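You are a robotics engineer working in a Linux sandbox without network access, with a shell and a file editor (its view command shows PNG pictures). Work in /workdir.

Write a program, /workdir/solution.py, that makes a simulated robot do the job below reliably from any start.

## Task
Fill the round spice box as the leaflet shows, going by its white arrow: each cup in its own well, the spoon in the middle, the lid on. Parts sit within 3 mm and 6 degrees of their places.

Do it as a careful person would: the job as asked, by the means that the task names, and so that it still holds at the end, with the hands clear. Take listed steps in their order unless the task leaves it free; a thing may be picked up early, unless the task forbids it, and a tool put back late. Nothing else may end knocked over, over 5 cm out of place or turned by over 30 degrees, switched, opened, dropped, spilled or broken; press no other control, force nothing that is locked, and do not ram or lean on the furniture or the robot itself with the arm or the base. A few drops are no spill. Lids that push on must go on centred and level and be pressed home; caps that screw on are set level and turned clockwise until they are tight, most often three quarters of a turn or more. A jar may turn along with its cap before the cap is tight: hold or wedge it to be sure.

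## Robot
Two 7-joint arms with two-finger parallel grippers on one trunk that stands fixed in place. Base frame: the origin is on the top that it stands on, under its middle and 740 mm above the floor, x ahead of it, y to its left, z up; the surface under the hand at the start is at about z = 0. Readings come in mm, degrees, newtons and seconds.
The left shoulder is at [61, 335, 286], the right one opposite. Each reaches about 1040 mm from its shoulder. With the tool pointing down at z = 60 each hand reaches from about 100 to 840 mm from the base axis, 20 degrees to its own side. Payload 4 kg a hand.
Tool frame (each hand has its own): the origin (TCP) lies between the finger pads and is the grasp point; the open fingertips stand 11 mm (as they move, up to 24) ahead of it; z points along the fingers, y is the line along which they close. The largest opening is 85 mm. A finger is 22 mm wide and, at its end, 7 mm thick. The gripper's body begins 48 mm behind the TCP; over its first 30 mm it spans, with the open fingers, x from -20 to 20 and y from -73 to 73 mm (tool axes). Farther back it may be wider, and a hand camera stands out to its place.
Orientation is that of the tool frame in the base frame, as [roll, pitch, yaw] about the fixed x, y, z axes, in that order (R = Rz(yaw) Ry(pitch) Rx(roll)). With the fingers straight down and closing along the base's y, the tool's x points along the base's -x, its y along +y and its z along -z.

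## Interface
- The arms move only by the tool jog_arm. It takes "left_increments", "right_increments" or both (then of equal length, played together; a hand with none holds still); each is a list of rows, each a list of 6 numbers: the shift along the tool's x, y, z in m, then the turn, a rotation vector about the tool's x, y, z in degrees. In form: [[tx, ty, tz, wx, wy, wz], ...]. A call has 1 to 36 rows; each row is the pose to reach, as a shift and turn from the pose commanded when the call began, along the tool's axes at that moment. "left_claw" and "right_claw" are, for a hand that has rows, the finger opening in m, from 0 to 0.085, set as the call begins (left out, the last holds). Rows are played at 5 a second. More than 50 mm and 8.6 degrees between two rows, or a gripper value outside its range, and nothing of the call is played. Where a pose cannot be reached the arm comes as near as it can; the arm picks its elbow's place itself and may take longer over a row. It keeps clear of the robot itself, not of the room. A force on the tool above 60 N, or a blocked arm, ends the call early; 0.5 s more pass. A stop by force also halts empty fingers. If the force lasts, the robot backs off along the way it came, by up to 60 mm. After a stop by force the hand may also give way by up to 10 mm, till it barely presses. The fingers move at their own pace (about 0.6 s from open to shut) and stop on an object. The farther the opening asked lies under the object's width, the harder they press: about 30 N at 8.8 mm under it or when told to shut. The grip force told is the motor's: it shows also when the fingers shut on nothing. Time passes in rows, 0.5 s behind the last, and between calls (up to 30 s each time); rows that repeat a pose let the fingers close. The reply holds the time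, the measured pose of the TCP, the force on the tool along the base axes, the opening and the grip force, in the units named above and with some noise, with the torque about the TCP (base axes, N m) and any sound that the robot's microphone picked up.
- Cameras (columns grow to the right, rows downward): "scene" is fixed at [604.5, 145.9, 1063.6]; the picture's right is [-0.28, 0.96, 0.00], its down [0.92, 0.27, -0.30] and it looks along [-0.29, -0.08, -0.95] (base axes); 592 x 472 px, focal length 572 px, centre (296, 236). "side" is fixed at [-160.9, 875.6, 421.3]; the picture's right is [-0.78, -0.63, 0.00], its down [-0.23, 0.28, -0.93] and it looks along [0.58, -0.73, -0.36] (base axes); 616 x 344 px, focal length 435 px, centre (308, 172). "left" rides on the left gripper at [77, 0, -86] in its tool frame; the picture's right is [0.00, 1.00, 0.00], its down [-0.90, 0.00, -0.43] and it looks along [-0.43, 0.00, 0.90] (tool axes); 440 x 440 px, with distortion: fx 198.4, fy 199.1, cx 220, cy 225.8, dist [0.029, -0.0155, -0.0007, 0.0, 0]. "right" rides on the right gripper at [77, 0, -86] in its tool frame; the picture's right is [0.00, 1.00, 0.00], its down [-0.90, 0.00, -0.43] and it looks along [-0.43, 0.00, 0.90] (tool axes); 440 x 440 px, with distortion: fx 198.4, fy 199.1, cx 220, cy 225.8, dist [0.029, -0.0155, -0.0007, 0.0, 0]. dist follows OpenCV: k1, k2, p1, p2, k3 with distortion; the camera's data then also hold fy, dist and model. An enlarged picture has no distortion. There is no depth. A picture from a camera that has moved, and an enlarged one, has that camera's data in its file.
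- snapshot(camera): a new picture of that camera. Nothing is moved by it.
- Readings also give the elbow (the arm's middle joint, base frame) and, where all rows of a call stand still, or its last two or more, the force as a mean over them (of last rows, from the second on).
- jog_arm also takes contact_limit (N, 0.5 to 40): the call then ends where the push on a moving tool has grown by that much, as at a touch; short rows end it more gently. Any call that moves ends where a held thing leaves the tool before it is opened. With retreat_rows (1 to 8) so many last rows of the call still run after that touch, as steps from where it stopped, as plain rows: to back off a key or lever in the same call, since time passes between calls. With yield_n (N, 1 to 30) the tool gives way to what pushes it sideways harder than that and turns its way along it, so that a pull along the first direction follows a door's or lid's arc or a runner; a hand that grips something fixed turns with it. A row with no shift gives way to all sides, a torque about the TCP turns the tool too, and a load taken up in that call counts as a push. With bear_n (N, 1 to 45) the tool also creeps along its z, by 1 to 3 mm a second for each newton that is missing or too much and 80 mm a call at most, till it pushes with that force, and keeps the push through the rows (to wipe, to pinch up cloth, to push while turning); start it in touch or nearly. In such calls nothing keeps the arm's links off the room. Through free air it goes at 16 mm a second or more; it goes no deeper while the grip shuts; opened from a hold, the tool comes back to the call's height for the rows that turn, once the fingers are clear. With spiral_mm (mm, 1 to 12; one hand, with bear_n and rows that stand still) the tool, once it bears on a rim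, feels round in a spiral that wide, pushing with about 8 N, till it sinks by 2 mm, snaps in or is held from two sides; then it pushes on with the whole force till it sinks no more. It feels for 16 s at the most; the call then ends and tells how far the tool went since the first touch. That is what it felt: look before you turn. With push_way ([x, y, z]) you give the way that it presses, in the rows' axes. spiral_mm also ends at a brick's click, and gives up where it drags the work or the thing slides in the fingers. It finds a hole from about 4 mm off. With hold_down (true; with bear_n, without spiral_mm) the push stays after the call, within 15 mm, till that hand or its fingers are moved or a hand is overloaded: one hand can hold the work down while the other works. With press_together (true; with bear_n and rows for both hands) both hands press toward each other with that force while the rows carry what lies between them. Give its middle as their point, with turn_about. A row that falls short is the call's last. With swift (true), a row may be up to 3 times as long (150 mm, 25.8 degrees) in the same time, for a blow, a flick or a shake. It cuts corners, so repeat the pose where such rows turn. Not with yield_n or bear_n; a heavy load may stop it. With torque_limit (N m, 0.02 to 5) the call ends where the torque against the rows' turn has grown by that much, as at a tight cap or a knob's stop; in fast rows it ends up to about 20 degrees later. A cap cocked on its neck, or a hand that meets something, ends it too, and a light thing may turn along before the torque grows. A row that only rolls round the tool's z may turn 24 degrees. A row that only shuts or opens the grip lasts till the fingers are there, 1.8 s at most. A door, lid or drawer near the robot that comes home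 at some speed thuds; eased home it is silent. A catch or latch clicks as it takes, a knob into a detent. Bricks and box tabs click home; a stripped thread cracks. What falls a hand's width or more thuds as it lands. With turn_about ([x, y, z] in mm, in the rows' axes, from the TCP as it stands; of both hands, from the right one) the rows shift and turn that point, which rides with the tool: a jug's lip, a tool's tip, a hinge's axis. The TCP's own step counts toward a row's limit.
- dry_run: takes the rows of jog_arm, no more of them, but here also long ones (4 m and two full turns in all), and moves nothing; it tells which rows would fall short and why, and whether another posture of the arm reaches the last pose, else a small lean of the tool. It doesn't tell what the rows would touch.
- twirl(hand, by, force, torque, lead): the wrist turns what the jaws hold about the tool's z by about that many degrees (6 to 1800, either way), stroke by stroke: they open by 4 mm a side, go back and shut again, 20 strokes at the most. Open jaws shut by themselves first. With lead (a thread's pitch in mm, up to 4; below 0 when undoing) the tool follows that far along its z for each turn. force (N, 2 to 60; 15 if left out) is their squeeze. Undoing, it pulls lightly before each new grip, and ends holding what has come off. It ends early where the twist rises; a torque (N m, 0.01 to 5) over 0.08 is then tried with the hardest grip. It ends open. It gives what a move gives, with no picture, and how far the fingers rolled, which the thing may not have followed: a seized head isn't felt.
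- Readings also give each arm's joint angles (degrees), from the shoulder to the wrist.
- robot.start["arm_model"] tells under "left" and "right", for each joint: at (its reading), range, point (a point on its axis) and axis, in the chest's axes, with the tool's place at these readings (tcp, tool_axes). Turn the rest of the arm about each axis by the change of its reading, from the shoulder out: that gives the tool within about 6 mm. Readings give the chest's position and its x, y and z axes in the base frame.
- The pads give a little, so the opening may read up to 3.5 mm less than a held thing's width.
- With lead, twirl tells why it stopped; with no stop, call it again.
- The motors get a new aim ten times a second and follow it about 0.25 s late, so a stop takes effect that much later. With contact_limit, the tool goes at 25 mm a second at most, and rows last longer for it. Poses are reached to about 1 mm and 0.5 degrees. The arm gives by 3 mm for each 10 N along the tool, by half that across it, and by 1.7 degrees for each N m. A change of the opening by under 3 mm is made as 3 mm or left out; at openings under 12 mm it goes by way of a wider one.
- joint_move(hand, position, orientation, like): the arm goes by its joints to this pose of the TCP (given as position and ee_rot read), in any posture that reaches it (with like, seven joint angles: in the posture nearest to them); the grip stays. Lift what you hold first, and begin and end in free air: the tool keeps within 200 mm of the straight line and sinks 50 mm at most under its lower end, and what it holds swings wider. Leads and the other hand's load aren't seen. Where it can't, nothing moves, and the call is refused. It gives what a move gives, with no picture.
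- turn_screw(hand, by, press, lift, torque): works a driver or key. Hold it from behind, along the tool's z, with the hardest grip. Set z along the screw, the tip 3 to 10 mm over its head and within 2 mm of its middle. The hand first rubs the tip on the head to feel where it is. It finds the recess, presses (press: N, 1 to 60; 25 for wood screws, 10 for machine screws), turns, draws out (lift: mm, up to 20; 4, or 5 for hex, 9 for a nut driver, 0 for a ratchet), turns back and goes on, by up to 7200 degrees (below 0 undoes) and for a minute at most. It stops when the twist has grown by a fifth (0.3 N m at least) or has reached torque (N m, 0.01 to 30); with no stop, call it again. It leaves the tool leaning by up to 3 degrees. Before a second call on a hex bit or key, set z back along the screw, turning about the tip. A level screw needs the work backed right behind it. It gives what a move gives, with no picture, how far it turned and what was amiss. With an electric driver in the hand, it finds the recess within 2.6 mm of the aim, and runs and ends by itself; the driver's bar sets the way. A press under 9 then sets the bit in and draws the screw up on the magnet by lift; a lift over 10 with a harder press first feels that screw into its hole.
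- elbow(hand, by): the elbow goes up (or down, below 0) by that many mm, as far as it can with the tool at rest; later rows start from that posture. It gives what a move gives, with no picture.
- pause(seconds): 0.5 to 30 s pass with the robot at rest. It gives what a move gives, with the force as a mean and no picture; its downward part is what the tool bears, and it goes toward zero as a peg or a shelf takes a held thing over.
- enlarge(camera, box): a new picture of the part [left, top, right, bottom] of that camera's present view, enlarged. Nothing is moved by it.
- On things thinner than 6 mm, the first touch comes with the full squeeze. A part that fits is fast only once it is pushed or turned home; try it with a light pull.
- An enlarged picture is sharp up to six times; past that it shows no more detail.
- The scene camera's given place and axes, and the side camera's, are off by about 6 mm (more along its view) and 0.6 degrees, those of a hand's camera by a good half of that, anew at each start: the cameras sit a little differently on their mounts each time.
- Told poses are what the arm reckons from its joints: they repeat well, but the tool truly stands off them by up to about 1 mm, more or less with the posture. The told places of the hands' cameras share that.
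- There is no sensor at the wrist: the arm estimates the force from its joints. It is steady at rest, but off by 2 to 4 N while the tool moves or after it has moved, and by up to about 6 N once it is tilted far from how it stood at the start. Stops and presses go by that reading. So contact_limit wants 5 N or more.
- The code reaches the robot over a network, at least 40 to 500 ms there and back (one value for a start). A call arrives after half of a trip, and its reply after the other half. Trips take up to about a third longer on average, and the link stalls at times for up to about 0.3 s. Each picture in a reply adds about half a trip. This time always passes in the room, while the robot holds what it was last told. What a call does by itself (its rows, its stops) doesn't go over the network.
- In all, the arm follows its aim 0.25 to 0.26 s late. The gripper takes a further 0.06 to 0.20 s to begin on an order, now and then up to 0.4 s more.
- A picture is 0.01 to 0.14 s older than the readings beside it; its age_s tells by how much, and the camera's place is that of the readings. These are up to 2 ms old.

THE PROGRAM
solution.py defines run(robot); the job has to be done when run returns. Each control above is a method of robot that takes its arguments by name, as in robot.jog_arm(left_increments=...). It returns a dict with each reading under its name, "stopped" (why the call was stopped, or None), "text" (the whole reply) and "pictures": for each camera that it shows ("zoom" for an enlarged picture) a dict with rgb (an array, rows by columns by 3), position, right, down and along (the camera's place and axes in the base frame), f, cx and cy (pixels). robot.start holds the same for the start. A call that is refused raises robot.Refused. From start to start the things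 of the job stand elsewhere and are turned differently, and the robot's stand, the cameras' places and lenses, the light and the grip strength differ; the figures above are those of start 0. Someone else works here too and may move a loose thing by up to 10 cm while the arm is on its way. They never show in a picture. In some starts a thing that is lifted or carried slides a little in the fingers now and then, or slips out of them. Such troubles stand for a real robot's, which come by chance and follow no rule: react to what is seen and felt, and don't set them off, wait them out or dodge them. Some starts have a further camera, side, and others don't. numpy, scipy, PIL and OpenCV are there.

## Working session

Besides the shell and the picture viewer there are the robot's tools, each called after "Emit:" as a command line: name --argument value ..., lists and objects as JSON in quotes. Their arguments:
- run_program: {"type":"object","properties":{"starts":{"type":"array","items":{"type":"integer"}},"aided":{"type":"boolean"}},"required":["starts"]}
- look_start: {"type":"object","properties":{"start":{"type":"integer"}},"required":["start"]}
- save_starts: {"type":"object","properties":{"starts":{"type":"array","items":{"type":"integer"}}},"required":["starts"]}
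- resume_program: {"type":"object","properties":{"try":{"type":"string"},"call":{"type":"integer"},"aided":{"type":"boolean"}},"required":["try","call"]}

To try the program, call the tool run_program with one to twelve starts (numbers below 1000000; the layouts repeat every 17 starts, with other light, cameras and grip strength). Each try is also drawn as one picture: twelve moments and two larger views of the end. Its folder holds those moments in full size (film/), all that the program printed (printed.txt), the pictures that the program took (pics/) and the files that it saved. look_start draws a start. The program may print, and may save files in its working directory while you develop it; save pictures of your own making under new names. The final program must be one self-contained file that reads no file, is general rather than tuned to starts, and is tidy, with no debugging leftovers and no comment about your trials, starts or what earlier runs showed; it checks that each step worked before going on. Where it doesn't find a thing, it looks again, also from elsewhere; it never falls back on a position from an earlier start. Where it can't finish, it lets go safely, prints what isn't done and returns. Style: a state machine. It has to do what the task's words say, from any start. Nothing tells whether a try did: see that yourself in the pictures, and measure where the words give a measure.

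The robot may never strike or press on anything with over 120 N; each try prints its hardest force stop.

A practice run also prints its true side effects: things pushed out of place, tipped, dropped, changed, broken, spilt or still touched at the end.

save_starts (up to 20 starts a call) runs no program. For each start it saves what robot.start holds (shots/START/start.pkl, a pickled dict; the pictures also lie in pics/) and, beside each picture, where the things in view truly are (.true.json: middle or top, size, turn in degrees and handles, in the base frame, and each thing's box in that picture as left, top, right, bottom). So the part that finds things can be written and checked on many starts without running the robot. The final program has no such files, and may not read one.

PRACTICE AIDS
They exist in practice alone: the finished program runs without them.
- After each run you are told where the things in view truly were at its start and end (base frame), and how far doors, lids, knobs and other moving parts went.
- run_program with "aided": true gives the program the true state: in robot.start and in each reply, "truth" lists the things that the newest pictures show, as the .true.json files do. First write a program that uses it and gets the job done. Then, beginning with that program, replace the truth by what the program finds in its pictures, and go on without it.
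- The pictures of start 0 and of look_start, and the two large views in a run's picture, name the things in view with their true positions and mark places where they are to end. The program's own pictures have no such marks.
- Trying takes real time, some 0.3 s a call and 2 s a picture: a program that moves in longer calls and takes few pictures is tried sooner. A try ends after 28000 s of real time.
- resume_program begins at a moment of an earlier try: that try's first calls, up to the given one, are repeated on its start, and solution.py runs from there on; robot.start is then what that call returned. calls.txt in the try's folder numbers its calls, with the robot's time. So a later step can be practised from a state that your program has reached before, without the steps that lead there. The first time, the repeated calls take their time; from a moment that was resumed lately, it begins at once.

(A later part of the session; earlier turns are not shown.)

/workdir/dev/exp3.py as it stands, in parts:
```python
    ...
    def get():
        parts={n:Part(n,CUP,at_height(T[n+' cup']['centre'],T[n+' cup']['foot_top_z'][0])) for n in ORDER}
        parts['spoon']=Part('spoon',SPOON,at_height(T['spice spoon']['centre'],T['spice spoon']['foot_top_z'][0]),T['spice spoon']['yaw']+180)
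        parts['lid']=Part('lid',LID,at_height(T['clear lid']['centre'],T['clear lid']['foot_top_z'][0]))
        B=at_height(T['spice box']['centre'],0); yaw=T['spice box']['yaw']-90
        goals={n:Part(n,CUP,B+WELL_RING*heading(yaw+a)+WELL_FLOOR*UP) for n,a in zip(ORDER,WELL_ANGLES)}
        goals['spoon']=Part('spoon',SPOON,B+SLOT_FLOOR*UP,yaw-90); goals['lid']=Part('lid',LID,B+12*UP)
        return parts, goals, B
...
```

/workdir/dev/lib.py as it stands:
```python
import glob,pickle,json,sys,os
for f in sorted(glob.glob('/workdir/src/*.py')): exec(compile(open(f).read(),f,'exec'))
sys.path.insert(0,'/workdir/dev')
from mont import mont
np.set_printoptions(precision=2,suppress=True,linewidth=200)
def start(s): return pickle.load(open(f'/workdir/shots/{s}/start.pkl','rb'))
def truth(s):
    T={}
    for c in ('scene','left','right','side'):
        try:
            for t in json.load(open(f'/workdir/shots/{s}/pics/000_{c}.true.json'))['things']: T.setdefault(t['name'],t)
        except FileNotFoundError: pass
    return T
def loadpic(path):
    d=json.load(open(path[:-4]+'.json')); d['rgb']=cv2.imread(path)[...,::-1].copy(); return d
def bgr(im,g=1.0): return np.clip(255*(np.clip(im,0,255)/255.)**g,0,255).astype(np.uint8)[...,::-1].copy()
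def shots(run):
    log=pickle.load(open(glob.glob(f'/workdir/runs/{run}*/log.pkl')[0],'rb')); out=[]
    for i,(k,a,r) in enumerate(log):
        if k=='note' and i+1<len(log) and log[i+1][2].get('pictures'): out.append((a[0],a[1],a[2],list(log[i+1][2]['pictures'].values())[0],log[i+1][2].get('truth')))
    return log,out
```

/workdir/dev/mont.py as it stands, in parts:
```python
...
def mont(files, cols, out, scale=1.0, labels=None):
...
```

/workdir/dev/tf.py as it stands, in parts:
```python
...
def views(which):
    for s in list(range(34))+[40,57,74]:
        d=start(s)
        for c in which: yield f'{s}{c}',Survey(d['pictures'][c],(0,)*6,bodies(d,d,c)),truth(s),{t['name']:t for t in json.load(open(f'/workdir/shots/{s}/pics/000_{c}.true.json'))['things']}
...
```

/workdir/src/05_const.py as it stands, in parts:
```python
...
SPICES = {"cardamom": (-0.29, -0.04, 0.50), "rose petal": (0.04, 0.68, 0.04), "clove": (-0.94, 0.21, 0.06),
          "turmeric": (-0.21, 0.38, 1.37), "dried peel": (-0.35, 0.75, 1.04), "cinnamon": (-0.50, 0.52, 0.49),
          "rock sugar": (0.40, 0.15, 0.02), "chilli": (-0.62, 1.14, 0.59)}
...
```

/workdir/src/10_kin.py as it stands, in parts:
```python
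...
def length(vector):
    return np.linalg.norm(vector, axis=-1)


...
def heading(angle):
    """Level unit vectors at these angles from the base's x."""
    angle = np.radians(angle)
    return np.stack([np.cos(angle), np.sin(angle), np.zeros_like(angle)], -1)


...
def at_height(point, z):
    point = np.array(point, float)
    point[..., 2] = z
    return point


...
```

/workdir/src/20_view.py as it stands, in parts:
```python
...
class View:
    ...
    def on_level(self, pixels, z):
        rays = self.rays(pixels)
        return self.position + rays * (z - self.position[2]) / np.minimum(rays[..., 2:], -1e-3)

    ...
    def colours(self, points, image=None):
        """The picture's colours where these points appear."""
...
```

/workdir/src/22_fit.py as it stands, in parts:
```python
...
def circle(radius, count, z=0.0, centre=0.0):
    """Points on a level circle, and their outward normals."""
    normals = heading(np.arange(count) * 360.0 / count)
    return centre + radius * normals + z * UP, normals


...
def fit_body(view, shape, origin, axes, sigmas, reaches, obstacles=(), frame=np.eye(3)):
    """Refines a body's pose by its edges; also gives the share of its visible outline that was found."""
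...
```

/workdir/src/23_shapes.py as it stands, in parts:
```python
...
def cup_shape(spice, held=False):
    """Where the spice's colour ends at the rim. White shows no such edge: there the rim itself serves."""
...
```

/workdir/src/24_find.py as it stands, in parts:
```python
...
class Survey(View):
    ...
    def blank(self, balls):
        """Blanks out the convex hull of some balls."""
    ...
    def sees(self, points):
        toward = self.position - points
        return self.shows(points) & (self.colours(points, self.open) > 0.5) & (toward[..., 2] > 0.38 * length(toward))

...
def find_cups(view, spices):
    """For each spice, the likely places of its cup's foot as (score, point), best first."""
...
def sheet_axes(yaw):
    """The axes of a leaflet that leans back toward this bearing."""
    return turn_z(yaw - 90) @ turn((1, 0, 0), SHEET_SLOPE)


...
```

```bash
cd /workdir; export OMP_NUM_THREADS=1; python dev/tf.py spoon scene,left; python dev/tf.py lid scene,right
```

```text
0scene 0.64 0.90 5 0 | 0left 0.66 0.74 2 1 | 1scene 0.64 0.70 9 -0 | 1left 0.70 0.72 3 -1 | 2scene 0.62 0.60 5 -0 | 2left 0.67 0.78 1 0 | 3scene 0.69 0.93 13 -1 | 3left 0.66 0.91 5 0 | 4scene 0.60 0.78 6 -0 | 4left 0.68 0.77 3 -0 | 5scene 0.58 0.62 10 0 | 5left 0.59 0.78 1 0 | 6scene 0.69 0.84 8 -1 | 6left 0.21 0.33 342 -160 | 7scene 0.69 0.74 6 -1 | 7left 0.69 0.85 3 0 | 8scene 0.62 0.73 13 -1 | 8left 0.67 0.96 3 0 | 9scene 0.67 0.90 14 -0 | 9left 0.64 0.78 6 0 | 10scene 0.71 0.74 14 -1 | 10left 0.63 0.94 3 0 | 11scene 0.61 0.69 14 -0 | 11left 0.59 0.96 3 0 | 12scene 0.63 0.70 21 1 | 12left 0.65 0.88 3 -0 | 13scene 0.65 0.79 10 -0 | 13left 0.62 0.88 3 0 | 14scene 0.59 0.90 12 -0 | 14left 0.66 0.94 5 -0 | 15scene 0.59 0.74 15 -0 | 15left 0.68 0.89 4 -0 | 16scene 0.64 0.88 17 0 |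 16left 0.68 0.75 4 -1 | 17scene 0.56 0.73 9 -0 | 17left 0.70 0.95 4 -0 | 18scene 0.55 0.60 4 1 | 18left 0.61 0.72 1 1 | 19scene 0.62 0.70 14 1 | 19left 0.65 0.78 3 -1 | 20scene 0.60 0.88 6 -2 | 20left 0.65 0.90 3 -0 | 21scene 0.69 0.75 7 -2 | 21left 0.61 0.90 4 -1 | 22scene 0.63 0.81 15 1 | 22left 0.63 0.86 2 -0 | 23scene 0.67 0.73 17 -2 | 23left 0.23 0.14 444 -172 | 24scene 0.59 0.73 13 -1 | 24left 0.66 0.85 3 -0 | 25scene 0.65 0.88 24 -2 | 25left 0.69 0.93 3 1 | 26scene 0.68 0.78 8 -2 | 26left 0.61 0.86 3 1 | 27scene 0.58 0.89 9 0 | 27left 0.66 0.99 3 -0 | 28scene 0.63 0.74 33 -0 | 28left 0.59 0.56 10 -1 | 29scene 0.69 0.72 4 1 | 29left 0.72 0.94 5 -0 | 30scene 0.71 0.78 11 -1 | 30left 0.65 0.96 9 0 | 31scene 0.54 0.89 16 1 | 31left 0.62 0.93 3 -1 | 32scene 0.57 0.78 9 0 | 32left 0.67 0.75 4 0 | 33scene 0.58 0.57 11 -1 | 33left 0.68 0.78 1 1 | 40scene 0.67 0.73 24 1 | 40left 0.23 0.12 502 -176 | 57scene 0.62 0.83 15 -1 | 57left 0.24 0.20 355 -165 | 74scene 0.66 0.68 8 -2 | 74left 0.36 0.86 0 -1
8.116365194320679
0scene 0.91/0.68/6 0.70/0.05/449 0.46/0.09/545 0.45/0.12/485 | 0right 0.93/0.73/1 0.65/0.09/443 0.34/0.16/436 0.26/0.06/212 | 1scene 0.91/0.76/11 0.89/0.23/584 0.69/0.09/433 0.42/0.12/187 | 1right 0.92/0.65/4 0.63/0.07/440 0.52/0.12/681 0.48/0.07/607 | 2scene 0.83/0.73/4 0.76/0.21/566 0.59/0.09/454 0.39/0.10/286 | 2right 0.83/0.73/1 0.61/0.12/437 0.33/0.10/263 0.23/0.11/420 | 3scene 0.83/0.66/12 0.67/0.09/453 0.43/0.13/217 0.42/0.10/760 | 3right 0.90/0.78/1 0.61/0.09/438 0.31/0.18/462 0.23/0.14/415 | 4scene 0.80/0.52/8 0.64/0.07/456 0.63/0.17/524 0.24/0.09/783 | 4right 0.89/0.80/4 0.56/0.11/601 0.52/0.06/444 0.41/0.08/633 | 5scene 0.88/0.44/6 0.54/0.10/453 0.42/0.17/221 0.33/0.10/394 | 5right 0.91/0.81/2 0.55/0.10/429 0.38/0.20/439 0.38/0.11/589 | 6scene 0.86/0.67/7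 0.70/0.08/463 0.33/0.15/330 | 6right 0.91/0.79/3 0.72/0.11/434 0.44/0.19/418 0.30/0.11/396 | 7scene 0.83/0.57/10 0.68/0.03/444 0.45/0.11/248 0.40/0.12/510 | 7right 0.88/0.47/7 0.72/0.12/435 0.46/0.03/643 0.40/0.07/591 | 8scene 0.89/0.51/9 0.88/0.19/637 0.67/0.08/455 0.44/0.12/383 | 8right 0.86/0.70/6 0.67/0.06/447 0.34/0.18/429 0.24/0.09/382 | 9scene 0.77/0.63/17 0.76/0.08/460 0.72/0.21/529 0.27/0.17/221 | 9right 0.81/0.83/4 0.63/0.11/448 0.36/0.12/699 0.35/0.17/404 | 10scene 0.86/0.55/18 0.75/0.18/551 0.71/0.08/459 0.23/0.15/243 | 10right 0.86/0.76/3 0.57/0.08/436 0.54/0.11/638 0.45/0.09/591 | 11scene 0.79/0.70/14 0.74/0.21/530 0.71/0.09/443 0.44/0.11/324 | 11right 0.78/0.77/3 0.65/0.12/598 0.60/0.07/442 0.34/0.10/183 | 12scene 0.84/0.38/17 0.78/0.22/522 0.66/0.07/438 0.38/0.10/286 | 12right 0.89/0.78/5 0.60/0.09/444 0.58/0.13/628 0.50/0.15/587 | 13scene 0.88/0.69/7 0.83/0.17/597 0.69/0.07/447 0.28/0.08/203 | 13right 0.90/0.47/7 0.68/0.09/428 0.36/0.15/686 0.34/0.11/326 | 14scene 0.90/0.44/14 0.74/0.20/588 0.72/0.08/448 0.36/0.12/215 | 14right 0.92/0.79/4 0.62/0.10/440 0.39/0.14/743 0.35/0.13/394 | 15scene 0.84/0.29/17 0.80/0.15/574 0.59/0.09/447 0.43/0.12/317 | 15right 0.86/0.73/3 0.62/0.07/447 0.27/0.07/407 0.26/0.13/407 | 16scene 0.80/0.24/560 0.77/0.78/18 0.60/0.10/439 0.57/0.13/176 | 16right 0.90/0.78/2 0.65/0.10/443 0.43/0.12/664 0.42/0.13/566 | 17scene 0.90/0.63/6 0.70/0.07/452 0.50/0.15/166 0.44/0.13/722 | 17right 0.88/0.77/3 0.61/0.06/438 0.40/0.11/377 0.34/0.12/464 | 18scene 0.60/0.09/440 0.44/0.14/317 0.43/0.06/150 0.38/0.12/316 | 18right 0.90/0.81/3 0.60/0.08/434 0.30/0.10/474 0.27/0.09/195 | 19scene 0.90/0.63/12 0.75/0.14/524 0.73/0.06/453 0.42/0.07/306 | 19right 0.90/0.47/1 0.65/0.04/444 0.33/0.20/362 0.30/0.10/326 | 20scene 0.77/0.21/587 0.71/0.07/445 0.28/0.07/207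 0.23/0.11/380 | 20right 0.92/0.64/3 0.71/0.06/439 0.47/0.03/590 0.34/0.18/406 | 21scene 0.86/0.67/11 0.83/0.20/552 0.72/0.09/456 0.38/0.08/331 | 21right 0.89/0.39/2 0.66/0.09/444 0.27/0.11/436 0.25/0.08/212 | 22scene 0.84/0.71/15 0.76/0.16/608 0.70/0.12/461 0.36/0.10/221 | 22right 0.89/0.54/5 0.70/0.08/439 0.46/0.10/625 0.24/0.07/214 | 23scene 0.82/0.37/13 0.75/0.08/449 0.47/0.13/202 0.23/0.10/351 | 23right 0.89/0.80/3 0.28/0.09/184 0.27/0.11/332 0.25/0.11/285 | 24scene 0.72/0.07/427 0.61/0.11/584 0.32/0.12/269 0.31/0.07/237 | 24right 0.88/0.66/3 0.70/0.09/696 0.64/0.05/429 0.51/0.13/639 | 25scene 0.79/0.79/24 0.78/0.27/561 0.62/0.05/474 0.27/0.12/372 | 25right 0.86/0.62/3 0.70/0.07/446 0.30/0.09/594 0.30/0.08/210 | 26scene 0.85/0.77/11 0.81/0.17/525 0.67/0.07/453 0.22/0.15/506 | 26right 0.90/0.83/5 0.65/0.04/447 0.45/0.12/711 0.33/0.14/403 | 27scene 0.83/0.60/6 0.74/0.24/568 0.60/0.11/449 0.25/0.12/195 | 27right 0.46/0.12/394 0.44/0.09/518 0.34/0.27/12 0.31/0.04/160 | 28scene 0.82/0.38/36 0.76/0.19/517 0.68/0.08/466 0.45/0.07/163 | 28right 0.90/0.60/2 0.67/0.05/443 0.50/0.09/550 0.46/0.10/667 | 29scene 0.89/0.53/3 0.78/0.23/512 0.71/0.09/453 0.28/0.11/329 | 29right 0.90/0.69/2 0.64/0.10/443 0.44/0.13/551 0.38/0.15/381 | 30scene 0.86/0.30/559 0.81/0.69/14 0.61/0.10/455 0.49/0.17/199 | 30right 0.82/0.80/2 0.61/0.07/440 0.50/0.19/571 0.49/0.20/724 | 31scene 0.87/0.60/19 0.78/0.18/545 0.72/0.07/426 0.49/0.13/191 | 31right 0.91/0.80/2 0.68/0.11/435 0.29/0.11/394 0.24/0.09/728 | 32scene 0.87/0.53/12 0.77/0.21/608 0.69/0.11/456 0.46/0.10/204 | 32right 0.89/0.83/6 0.69/0.18/444 0.34/0.15/367 0.25/0.17/442 | 33scene 0.81/0.62/5 0.77/0.27/601 0.67/0.07/444 0.30/0.17/188 | 33right 0.89/0.60/6 0.58/0.09/445 0.38/0.08/683 0.35/0.08/551 | 40scene 0.75/0.08/437 0.62/0.10/511 0.49/0.15/531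 0.32/0.07/171 | 40right 0.91/0.71/3 0.45/0.11/367 0.39/0.09/187 0.38/0.10/279 | 57scene 0.90/0.51/16 0.66/0.05/457 0.31/0.12/740 0.30/0.14/311 | 57right 0.89/0.22/7 0.39/0.16/368 0.38/0.11/187 0.33/0.11/291 | 74scene 0.85/0.40/12 0.79/0.22/541 0.77/0.09/447 0.27/0.19/338 | 74right 0.89/0.61/5 0.74/0.19/426 0.35/0.09/414 0.25/0.09/184
11.51641845703125
```

```bash
cd /workdir; export OMP_NUM_THREADS=1; cat > dev/tc.py <<'E'
exec(open('/workdir/dev/tf.py').read().split("if __name__==")[0])
t0=time.time(); R={k:([],[],[]) for k in SPICES}
def gen():
    for x in views(sys.argv[1].split(',')): yield x
for name,v,T,vis in gen():
    L=T['spice box leaflet']; foot=at_height(L['centre'],0)-96.5*heading(L['yaw']+90.)
    v.blank(np.column_stack([foot+np.array([(x,y,0) for x in(-210,210) for y in(50,300)])@sheet_axes(L['yaw']+90.).T,np.ones(4)]))
    F=find_cups(v,SPICES); B=np.array(T['spice box']['centre'])
    for k,c in F.items():
        t=T.get(k+' cup'); got=False
        for sc,p in c:
            o,a,q=fit_body(v,cup_shape(k),p,np.eye(3),np.array([5,5,2,0,0,0]),(4,3,2))
            ok=t and length(o[:2]-t['centre'][:2])<(38 if 'scene' in name else 14)
            if ok and not got: got=True; R[k][0].append((round(sc,2),round(q,2),name))
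            elif not ok: R[k][1].append((round(sc,2),round(q,2),name,'B'*int(length(o[:2]-B[:2])<114),o[:2].round().astype(int).tolist()))
        if t and not got and v.sees(at_height(t['centre'],33)+circle(20,8)[0]).all(): R[k][2].append(name)
for k,(a,b,c) in R.items():
    f=lambda x:x[0]*x[1]
    print(k,len(a),'median',np.median([x[:2] for x in a],0),'\n  low',sorted(a,key=f)[:5],'\n  false',sorted(b,key=f)[::-1][:4],'\n  missed',c)
print(time.time()-t0)
E
python dev/tc.py scene,left
```

```text
cardamom 68 median [0.87 0.85] 
  low [(0.4, 0.29, '28left'), (0.89, 0.44, '26left'), (0.86, 0.56, '17scene'), (0.87, 0.65, '2scene'), (0.87, 0.65, '10scene')] 
  false [] 
  missed []
rose petal 40 median [0.86 0.75] 
  low [(0.29, 0.03, '1left'), (0.58, 0.15, '28scene'), (0.83, 0.4, '26scene'), (0.75, 0.52, '31scene'), (0.81, 0.5, '24scene')] 
  false [] 
  missed []
clove 69 median [0.9  0.96] 
  low [(0.85, 0.17, '9scene'), (0.52, 0.33, '28scene'), (0.89, 0.25, '25left'), (0.91, 0.38, '6scene'), (0.84, 0.42, '10left')] 
  false [(0.39, 0.5, '40scene', 'B', [303, -193]), (0.41, 0.46, '40scene', 'B', [339, -233]), (0.39, 0.48, '12scene', 'B', [319, 6]), (0.37, 0.48, '32scene', 'B', [284, -83])] 
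  missed []
turmeric 52 median [0.83 0.77] 
  low [(0.79, 0.31, '29scene'), (0.6, 0.46, '17scene'), (0.61, 0.58, '19scene'), (0.79, 0.46, '0scene'), (0.88, 0.46, '21scene')] 
  false [] 
  missed []
dried peel 73 median [0.82 0.9 ] 
  low [(0.66, 0.56, '28left'), (0.71, 0.54, '0left'), (0.66, 0.69, '31scene'), (0.77, 0.6, '10scene'), (0.78, 0.67, '28scene')] 
  false [] 
  missed []
cinnamon 72 median [0.89 0.97] 
  low [(0.92, 0.62, '17scene'), (0.63, 0.92, '5left'), (0.82, 0.73, '12scene'), (0.77, 0.79, '28left'), (0.82, 0.79, '0left')] 
  false [(0.54, 0.38, '26left', 'B', [266, -76]), (0.51, 0.38, '14left', 'B', [383, -58]), (0.47, 0.38, '13left', 'B', [389, 70]), (0.56, 0.31, '2scene', 'B', [301, -71])] 
  missed []
rock sugar 46 median [0.51 0.29] 
  low [(0.52, 0.1, '74scene'), (0.48, 0.12, '1left'), (0.36, 0.19, '3left'), (0.47, 0.17, '20scene'), (0.51, 0.17, '2left')] 
  false [(0.76, 0.4, '26scene', '', [483, -274]), (0.55, 0.4, '13scene', '', [833, 153]), (0.53, 0.38, '2scene', '', [532, 119]), (0.46, 0.4, '18scene', '', [539, 151])] 
  missed ['1scene', '2scene', '4scene', '6scene', '13scene', '17scene', '18left', '19scene', '21scene', '23scene', '24scene', '26scene', '40scene', '57scene']
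chilli 74 median [0.82 0.97] 
  low [(0.21, 0.46, '28left'), (0.86, 0.5, '17scene'), (0.7, 0.67, '24scene'), (0.89, 0.58, '40scene'), (0.76, 0.69, '4left')] 
  false [] 
  missed []
58.19712686538696/workdir/src/24_find.py:127: RuntimeWarning: invalid value encountered in sqrt
  score = np.sqrt(disc_mean(like, 15) * filled) * bounded * (1 - spilling)
```

```bash
cd /workdir; export OMP_NUM_THREADS=1; cat > dev/t7.py <<'E'
exec(open('/workdir/dev/tf.py').read().split("if __name__==")[0])
ims=[];labs=[]
for name,v,T,vis in views(['scene','left']):
    if 'rock sugar cup' not in vis or 'box' not in vis['rock sugar cup']: continue
    b=vis['rock sugar cup']['box']; c=v.on_level([(b[0]+b[2])/2,(b[1]+b[3])/2],20); c[2]=33
    c=c+ (v.position-c)*0
    x,y=np.meshgrid(np.arange(-45,45,.6),np.arange(-45,45,.6))
    t=v.colours(c+np.stack([x,y,0*x],-1),v.tones)
    ims.append(bgr(np.clip(np.stack([t[...,0]*300+30+t[...,1]*0]*3,-1),0,255))); labs.append(name)
mont(ims[:48],12,'dev/m1.png',1.0,labs)
E
python dev/t7.py
```

```text
(no output)
```

View /workdir/dev/m1.png

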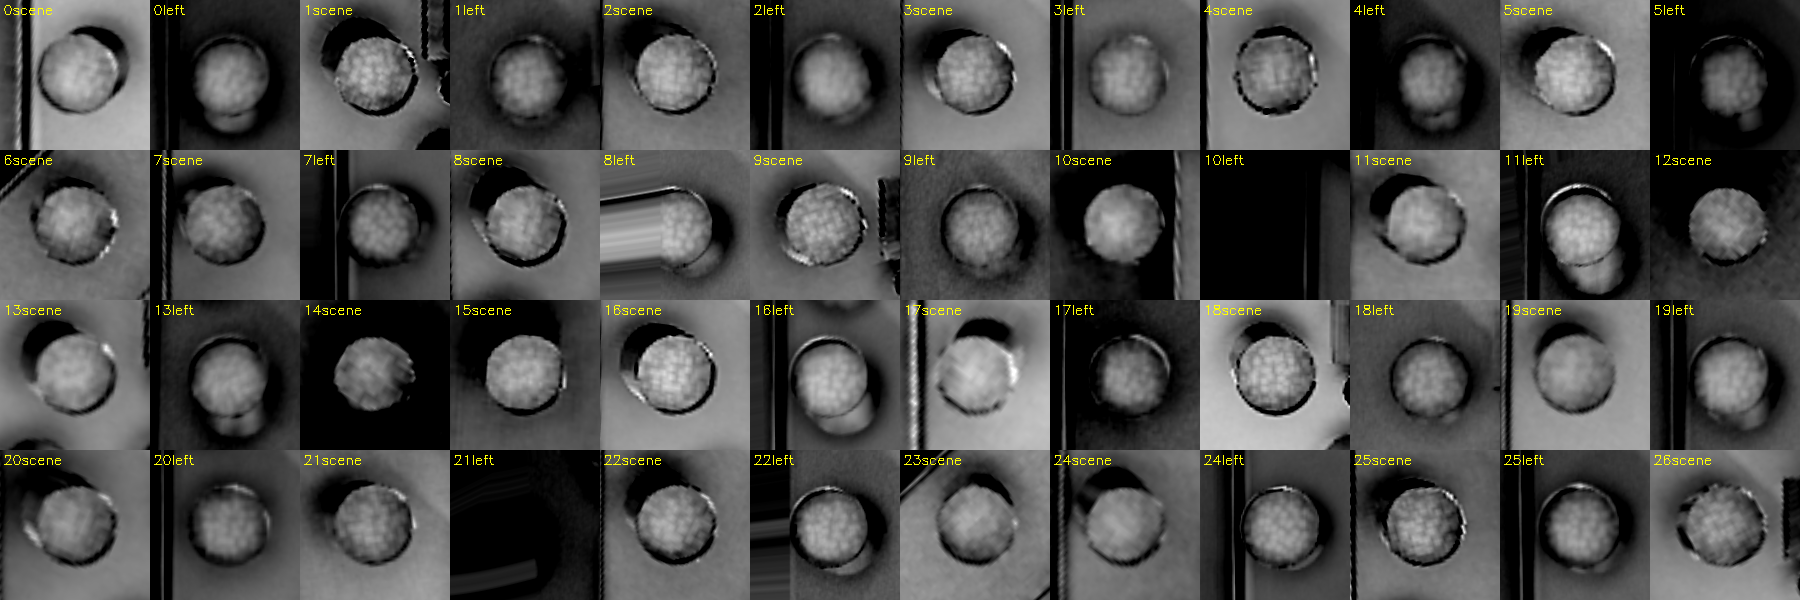

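```bash
cd /workdir; ls; wc -l src/*.py dev/*.py; cat src/00_head.py src/05_const.py src/10_kin.py
```

```text
dev
pics
runs
shots
solution.py
src
start0
    8 src/00_head.py
   23 src/05_const.py
  127 src/10_kin.py
   98 src/12_room.py
   77 src/13_parts.py
  185 src/14_plan.py
   55 src/20_view.py
  136 src/22_fit.py
   50 src/23_shapes.py
  188 src/24_find.py
  124 src/40_hand.py
   49 dev/ba.py
   19 dev/cal.py
   59 dev/exp1.py
   32 dev/exp2.py
  104 dev/exp3.py
   20 dev/ik1.py
   31 dev/kin.py
   21 dev/lib.py
   14 dev/mont.py
   23 dev/rec.py
   10 dev/show.py
   15 dev/t1.py
   18 dev/t2.py
   60 dev/t3.py
   26 dev/t4.py
   19 dev/t5.py
   22 dev/t6.py
   10 dev/t7.py
   20 dev/tc.py
   37 dev/tf.py
   35 dev/tplan.py
   31 dev/vis.py
 1746 total
from dataclasses import dataclass, replace

import cv2
import numpy as np
from scipy import ndimage
from scipy.optimize import least_squares, linear_sum_assignment
from scipy.spatial.transform import Rotation

HANDS = ("left", "right")

# The parts, in mm. The box's own x axis is the way its arrow points.
BOX_RADIUS, BOX_TOP, LEDGE_TOP, PLATEAU_RADIUS = 114.0, 20.0, 12.2, 106.4
WELL_RING, WELL_RADIUS, WELL_LIP, WELL_FLOOR = 78.1, 24.7, 18.7, 8.0
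WELL_ANGLES = -112.5 - 45.0 * np.arange(8)  # the leaflet's order: the four far wells, then the four near ones
SLOT = [(-13.9, -43.0), (13.9, -43.0), (13.9, 43.0), (-13.9, 43.0)]
SLOT_FLOOR = 15.0
ARROW = [(21.6, -13.5), (46.5, 0.0), (21.6, 13.5)]
CUP_RADIUS, RIM_RADIUS, CUP_HEIGHT, TRAY_FLOOR = 24.0, 23.5, 32.0, 4.0
SPOON_HEIGHT, SPOON_REST, BOWL, BOWL_RADIUS = 13.0, 11.0, np.array([28.0, 0.0, 8.3]), 12.0
LID_RADIUS, LID_SKIRT, LID_HEIGHT, KNOB_RADIUS = 112.5, 42.0, 61.0, 13.0

# The leaflet, in its own plane: x across from its middle, y up from its foot. Its last panel shows the box from above.
SHEET_WIDTH, SHEET_HEIGHT, SHEET_SLOPE = 420.0, 300.0, 62.0
PANEL, PANEL_RADIUS = np.array([125.5, 65.0, 0.0]), 52.5
DARK_DISCS = [(PANEL, 44), ((-26.5, 68, 0), 48), ((-151, 195, 0), 30)]

# Tones: log brightness, red over green, and yellow over blue, all against the table top.
SPICES = {"cardamom": (-0.29, -0.04, 0.50), "rose petal": (0.04, 0.68, 0.04), "clove": (-0.94, 0.21, 0.06),
          "turmeric": (-0.21, 0.38, 1.37), "dried peel": (-0.35, 0.75, 1.04), "cinnamon": (-0.50, 0.52, 0.49),
          "rock sugar": (0.40, 0.15, 0.02), "chilli": (-0.62, 1.14, 0.59)}
WOOD, KNOB, HANDLE, GOLD = (-0.68, 0.44, 0.32), (-0.65, 0.45, 0.37), (0.05, 0.32, 0.42), (-0.25, 0.37, 1.0)
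# ---------------------------------------------------------------- geometry

UP = np.array([0.0, 0.0, 1.0])


def turn(axis, angle):
    """Rotation matrices about one axis, for an angle or an array of angles in degrees."""
    x, y, z = axis
    cross = np.array([[0, -z, y], [z, 0, -x], [-y, x, 0]], float)
    angle = np.radians(np.asarray(angle, float))[..., None, None]
    return np.eye(3) + np.sin(angle) * cross + (1 - np.cos(angle)) * (cross @ cross)


def turn_z(angle):
    return turn((0, 0, 1), angle)


def turn_y(angle):
    return turn((0, 1, 0), angle)


def apply(rotation, vector):
    return np.einsum("...ij,...j->...i", rotation, vector)


def transposed(rotation):
    return np.swapaxes(rotation, -1, -2)


def length(vector):
    return np.linalg.norm(vector, axis=-1)


def wrapped(angle, period=360.0):
    return (angle + period / 2) % period - period / 2


def heading(angle):
    """Level unit vectors at these angles from the base's x."""
    angle = np.radians(angle)
    return np.stack([np.cos(angle), np.sin(angle), np.zeros_like(angle)], -1)


def bearing(vector):
    return np.degrees(np.arctan2(vector[..., 1], vector[..., 0]))


def at_height(point, z):
    point = np.array(point, float)
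    point[..., 2] = z
    return point


def tool_axes(yaw, lean=0.0):
    """Tool pointing down with its camera on the side `yaw`; a lean swings the camera over the TCP."""
    return turn_z(yaw) @ turn_y(-np.asarray(lean, float)) @ np.diag([1.0, -1.0, -1.0])


class Arm:
    """Kinematics of one arm, for whole arrays of postures (degrees) at once."""

    def __init__(self, model, chest, chest_axes):
        frame = np.array(chest_axes, float).T
        self.limits = np.array(model["range"], float)
        self.zero = np.array(model["at"], float)
        self.points = np.array(model["point"]) @ frame.T + chest
        self.axes = np.array(model["axis"]) @ frame.T
        self.axes /= length(self.axes)[:, None]
        self.tcp = frame @ model["tcp"] + chest
        self.tool = Rotation.from_matrix(frame @ np.array(model["tool_axes"]).T).as_matrix()
        self.tcp, self.tool, self.points, self.axes = self.forward(np.zeros(7))
        self.zero = np.zeros(7)
        self.signs = np.sign(self.axes[np.arange(7), [2, 1, 2, 1, 2, 1, 2]])
        self.base = at_height(self.points[0], 0.0)

    def forward(self, joints):
        """TCP, tool axes, and each joint's point and axis."""
        rotation = np.broadcast_to(np.eye(3), joints.shape[:-1] + (3, 3))
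        shift = np.zeros(joints.shape[:-1] + (3,))
        points, axes = [], []
        for i in range(7):
            points.append(rotation @ self.points[i] + shift)
            axes.append(rotation @ self.axes[i])
            rotation = rotation @ turn(self.axes[i], joints[..., i] - self.zero[i])
            shift = points[-1] - rotation @ self.points[i]
        return rotation @ self.tcp + shift, rotation @ self.tool, np.stack(points, -2), np.stack(axes, -2)

    def follow(self, joints, tcp, tool, rounds=2):
        """The posture reached by the least joint motion toward a nearby pose, and how far it misses."""
        for done in range(rounds + 1):
            now, now_tool, points, axes = self.forward(joints)
            twist = np.cross(transposed(now_tool), transposed(tool)).sum(-2) / 2
            error = np.concatenate([(tcp - now) / 1000, twist], -1)
            if done == rounds:
                return joints, 1000 * length(error[..., :3]) + 200 * length(now_tool - tool).max(-1)
            moves = np.concatenate([np.cross(axes, now[..., None, :] - points) / 1000, axes], -1)
            weights = np.linalg.solve(transposed(moves) @ moves + 1e-4 * np.eye(6), error[..., None])
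            joints = joints + np.degrees(np.clip((moves @ weights)[..., 0], -0.5, 0.5))

    def posture(self, tcp, tool, swivel, flip):
        """Joint angles for a pose, with the elbow swung `swivel` from upright and the wrist bent to the side `flip`."""
        shoulder, elbow, wrist = self.points[[1, 3, 5], 2]
        upper, fore, hand = elbow - shoulder, wrist - elbow, self.tcp[2] - wrist
        span = tcp - hand * tool[..., 2] - at_height(self.base, shoulder)
        reach = length(span)[..., None]
        along = span / reach
        raised = UP - along[..., 2:] * along
        raised /= length(raised)[..., None] + 1e-9
        swivel = np.radians(swivel)[..., None]
        outward = np.cos(swivel) * raised + np.sin(swivel) * np.cross(along, raised)
        cosine = np.clip((upper ** 2 + reach ** 2 - fore ** 2) / (2 * upper * reach), -1, 1)
        first = cosine * along + np.sqrt(1 - cosine ** 2) * outward
        back = wrapped(bearing(first) - bearing(span))
        leans_back = np.abs(back) > 110
        q1 = wrapped(bearing(first) + 180 * leans_back)
        q2 = np.degrees(np.arccos(first[..., 2])) * np.where(leans_back, -1, 1)
        frame = turn_z(q1) @ turn_y(q2)
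        second = apply(transposed(frame), span - upper * first)
        q3, q4 = bearing(second), np.degrees(np.arccos(np.clip(second[..., 2] / length(second), -1, 1)))
        rest = transposed(frame @ turn_z(q3) @ turn_y(q4)) @ tool @ self.tool.T
        q5, q6 = bearing(rest[..., 2] * np.asarray(flip)[..., None]), flip * np.degrees(np.arccos(np.clip(rest[..., 2, 2], -1, 1)))
        q7 = bearing((transposed(turn_z(q5) @ turn_y(q6)) @ rest)[..., 0])
        return self.follow(np.stack([q1, q2, q3, q4, q5, q6, q7], -1) * self.signs, tcp, tool, rounds=3)

    def slack(self, joints):
        """Degrees left to the nearest joint limit."""
        return np.minimum(joints - self.limits[:, 0], self.limits[:, 1] - joints).min(-1)
```

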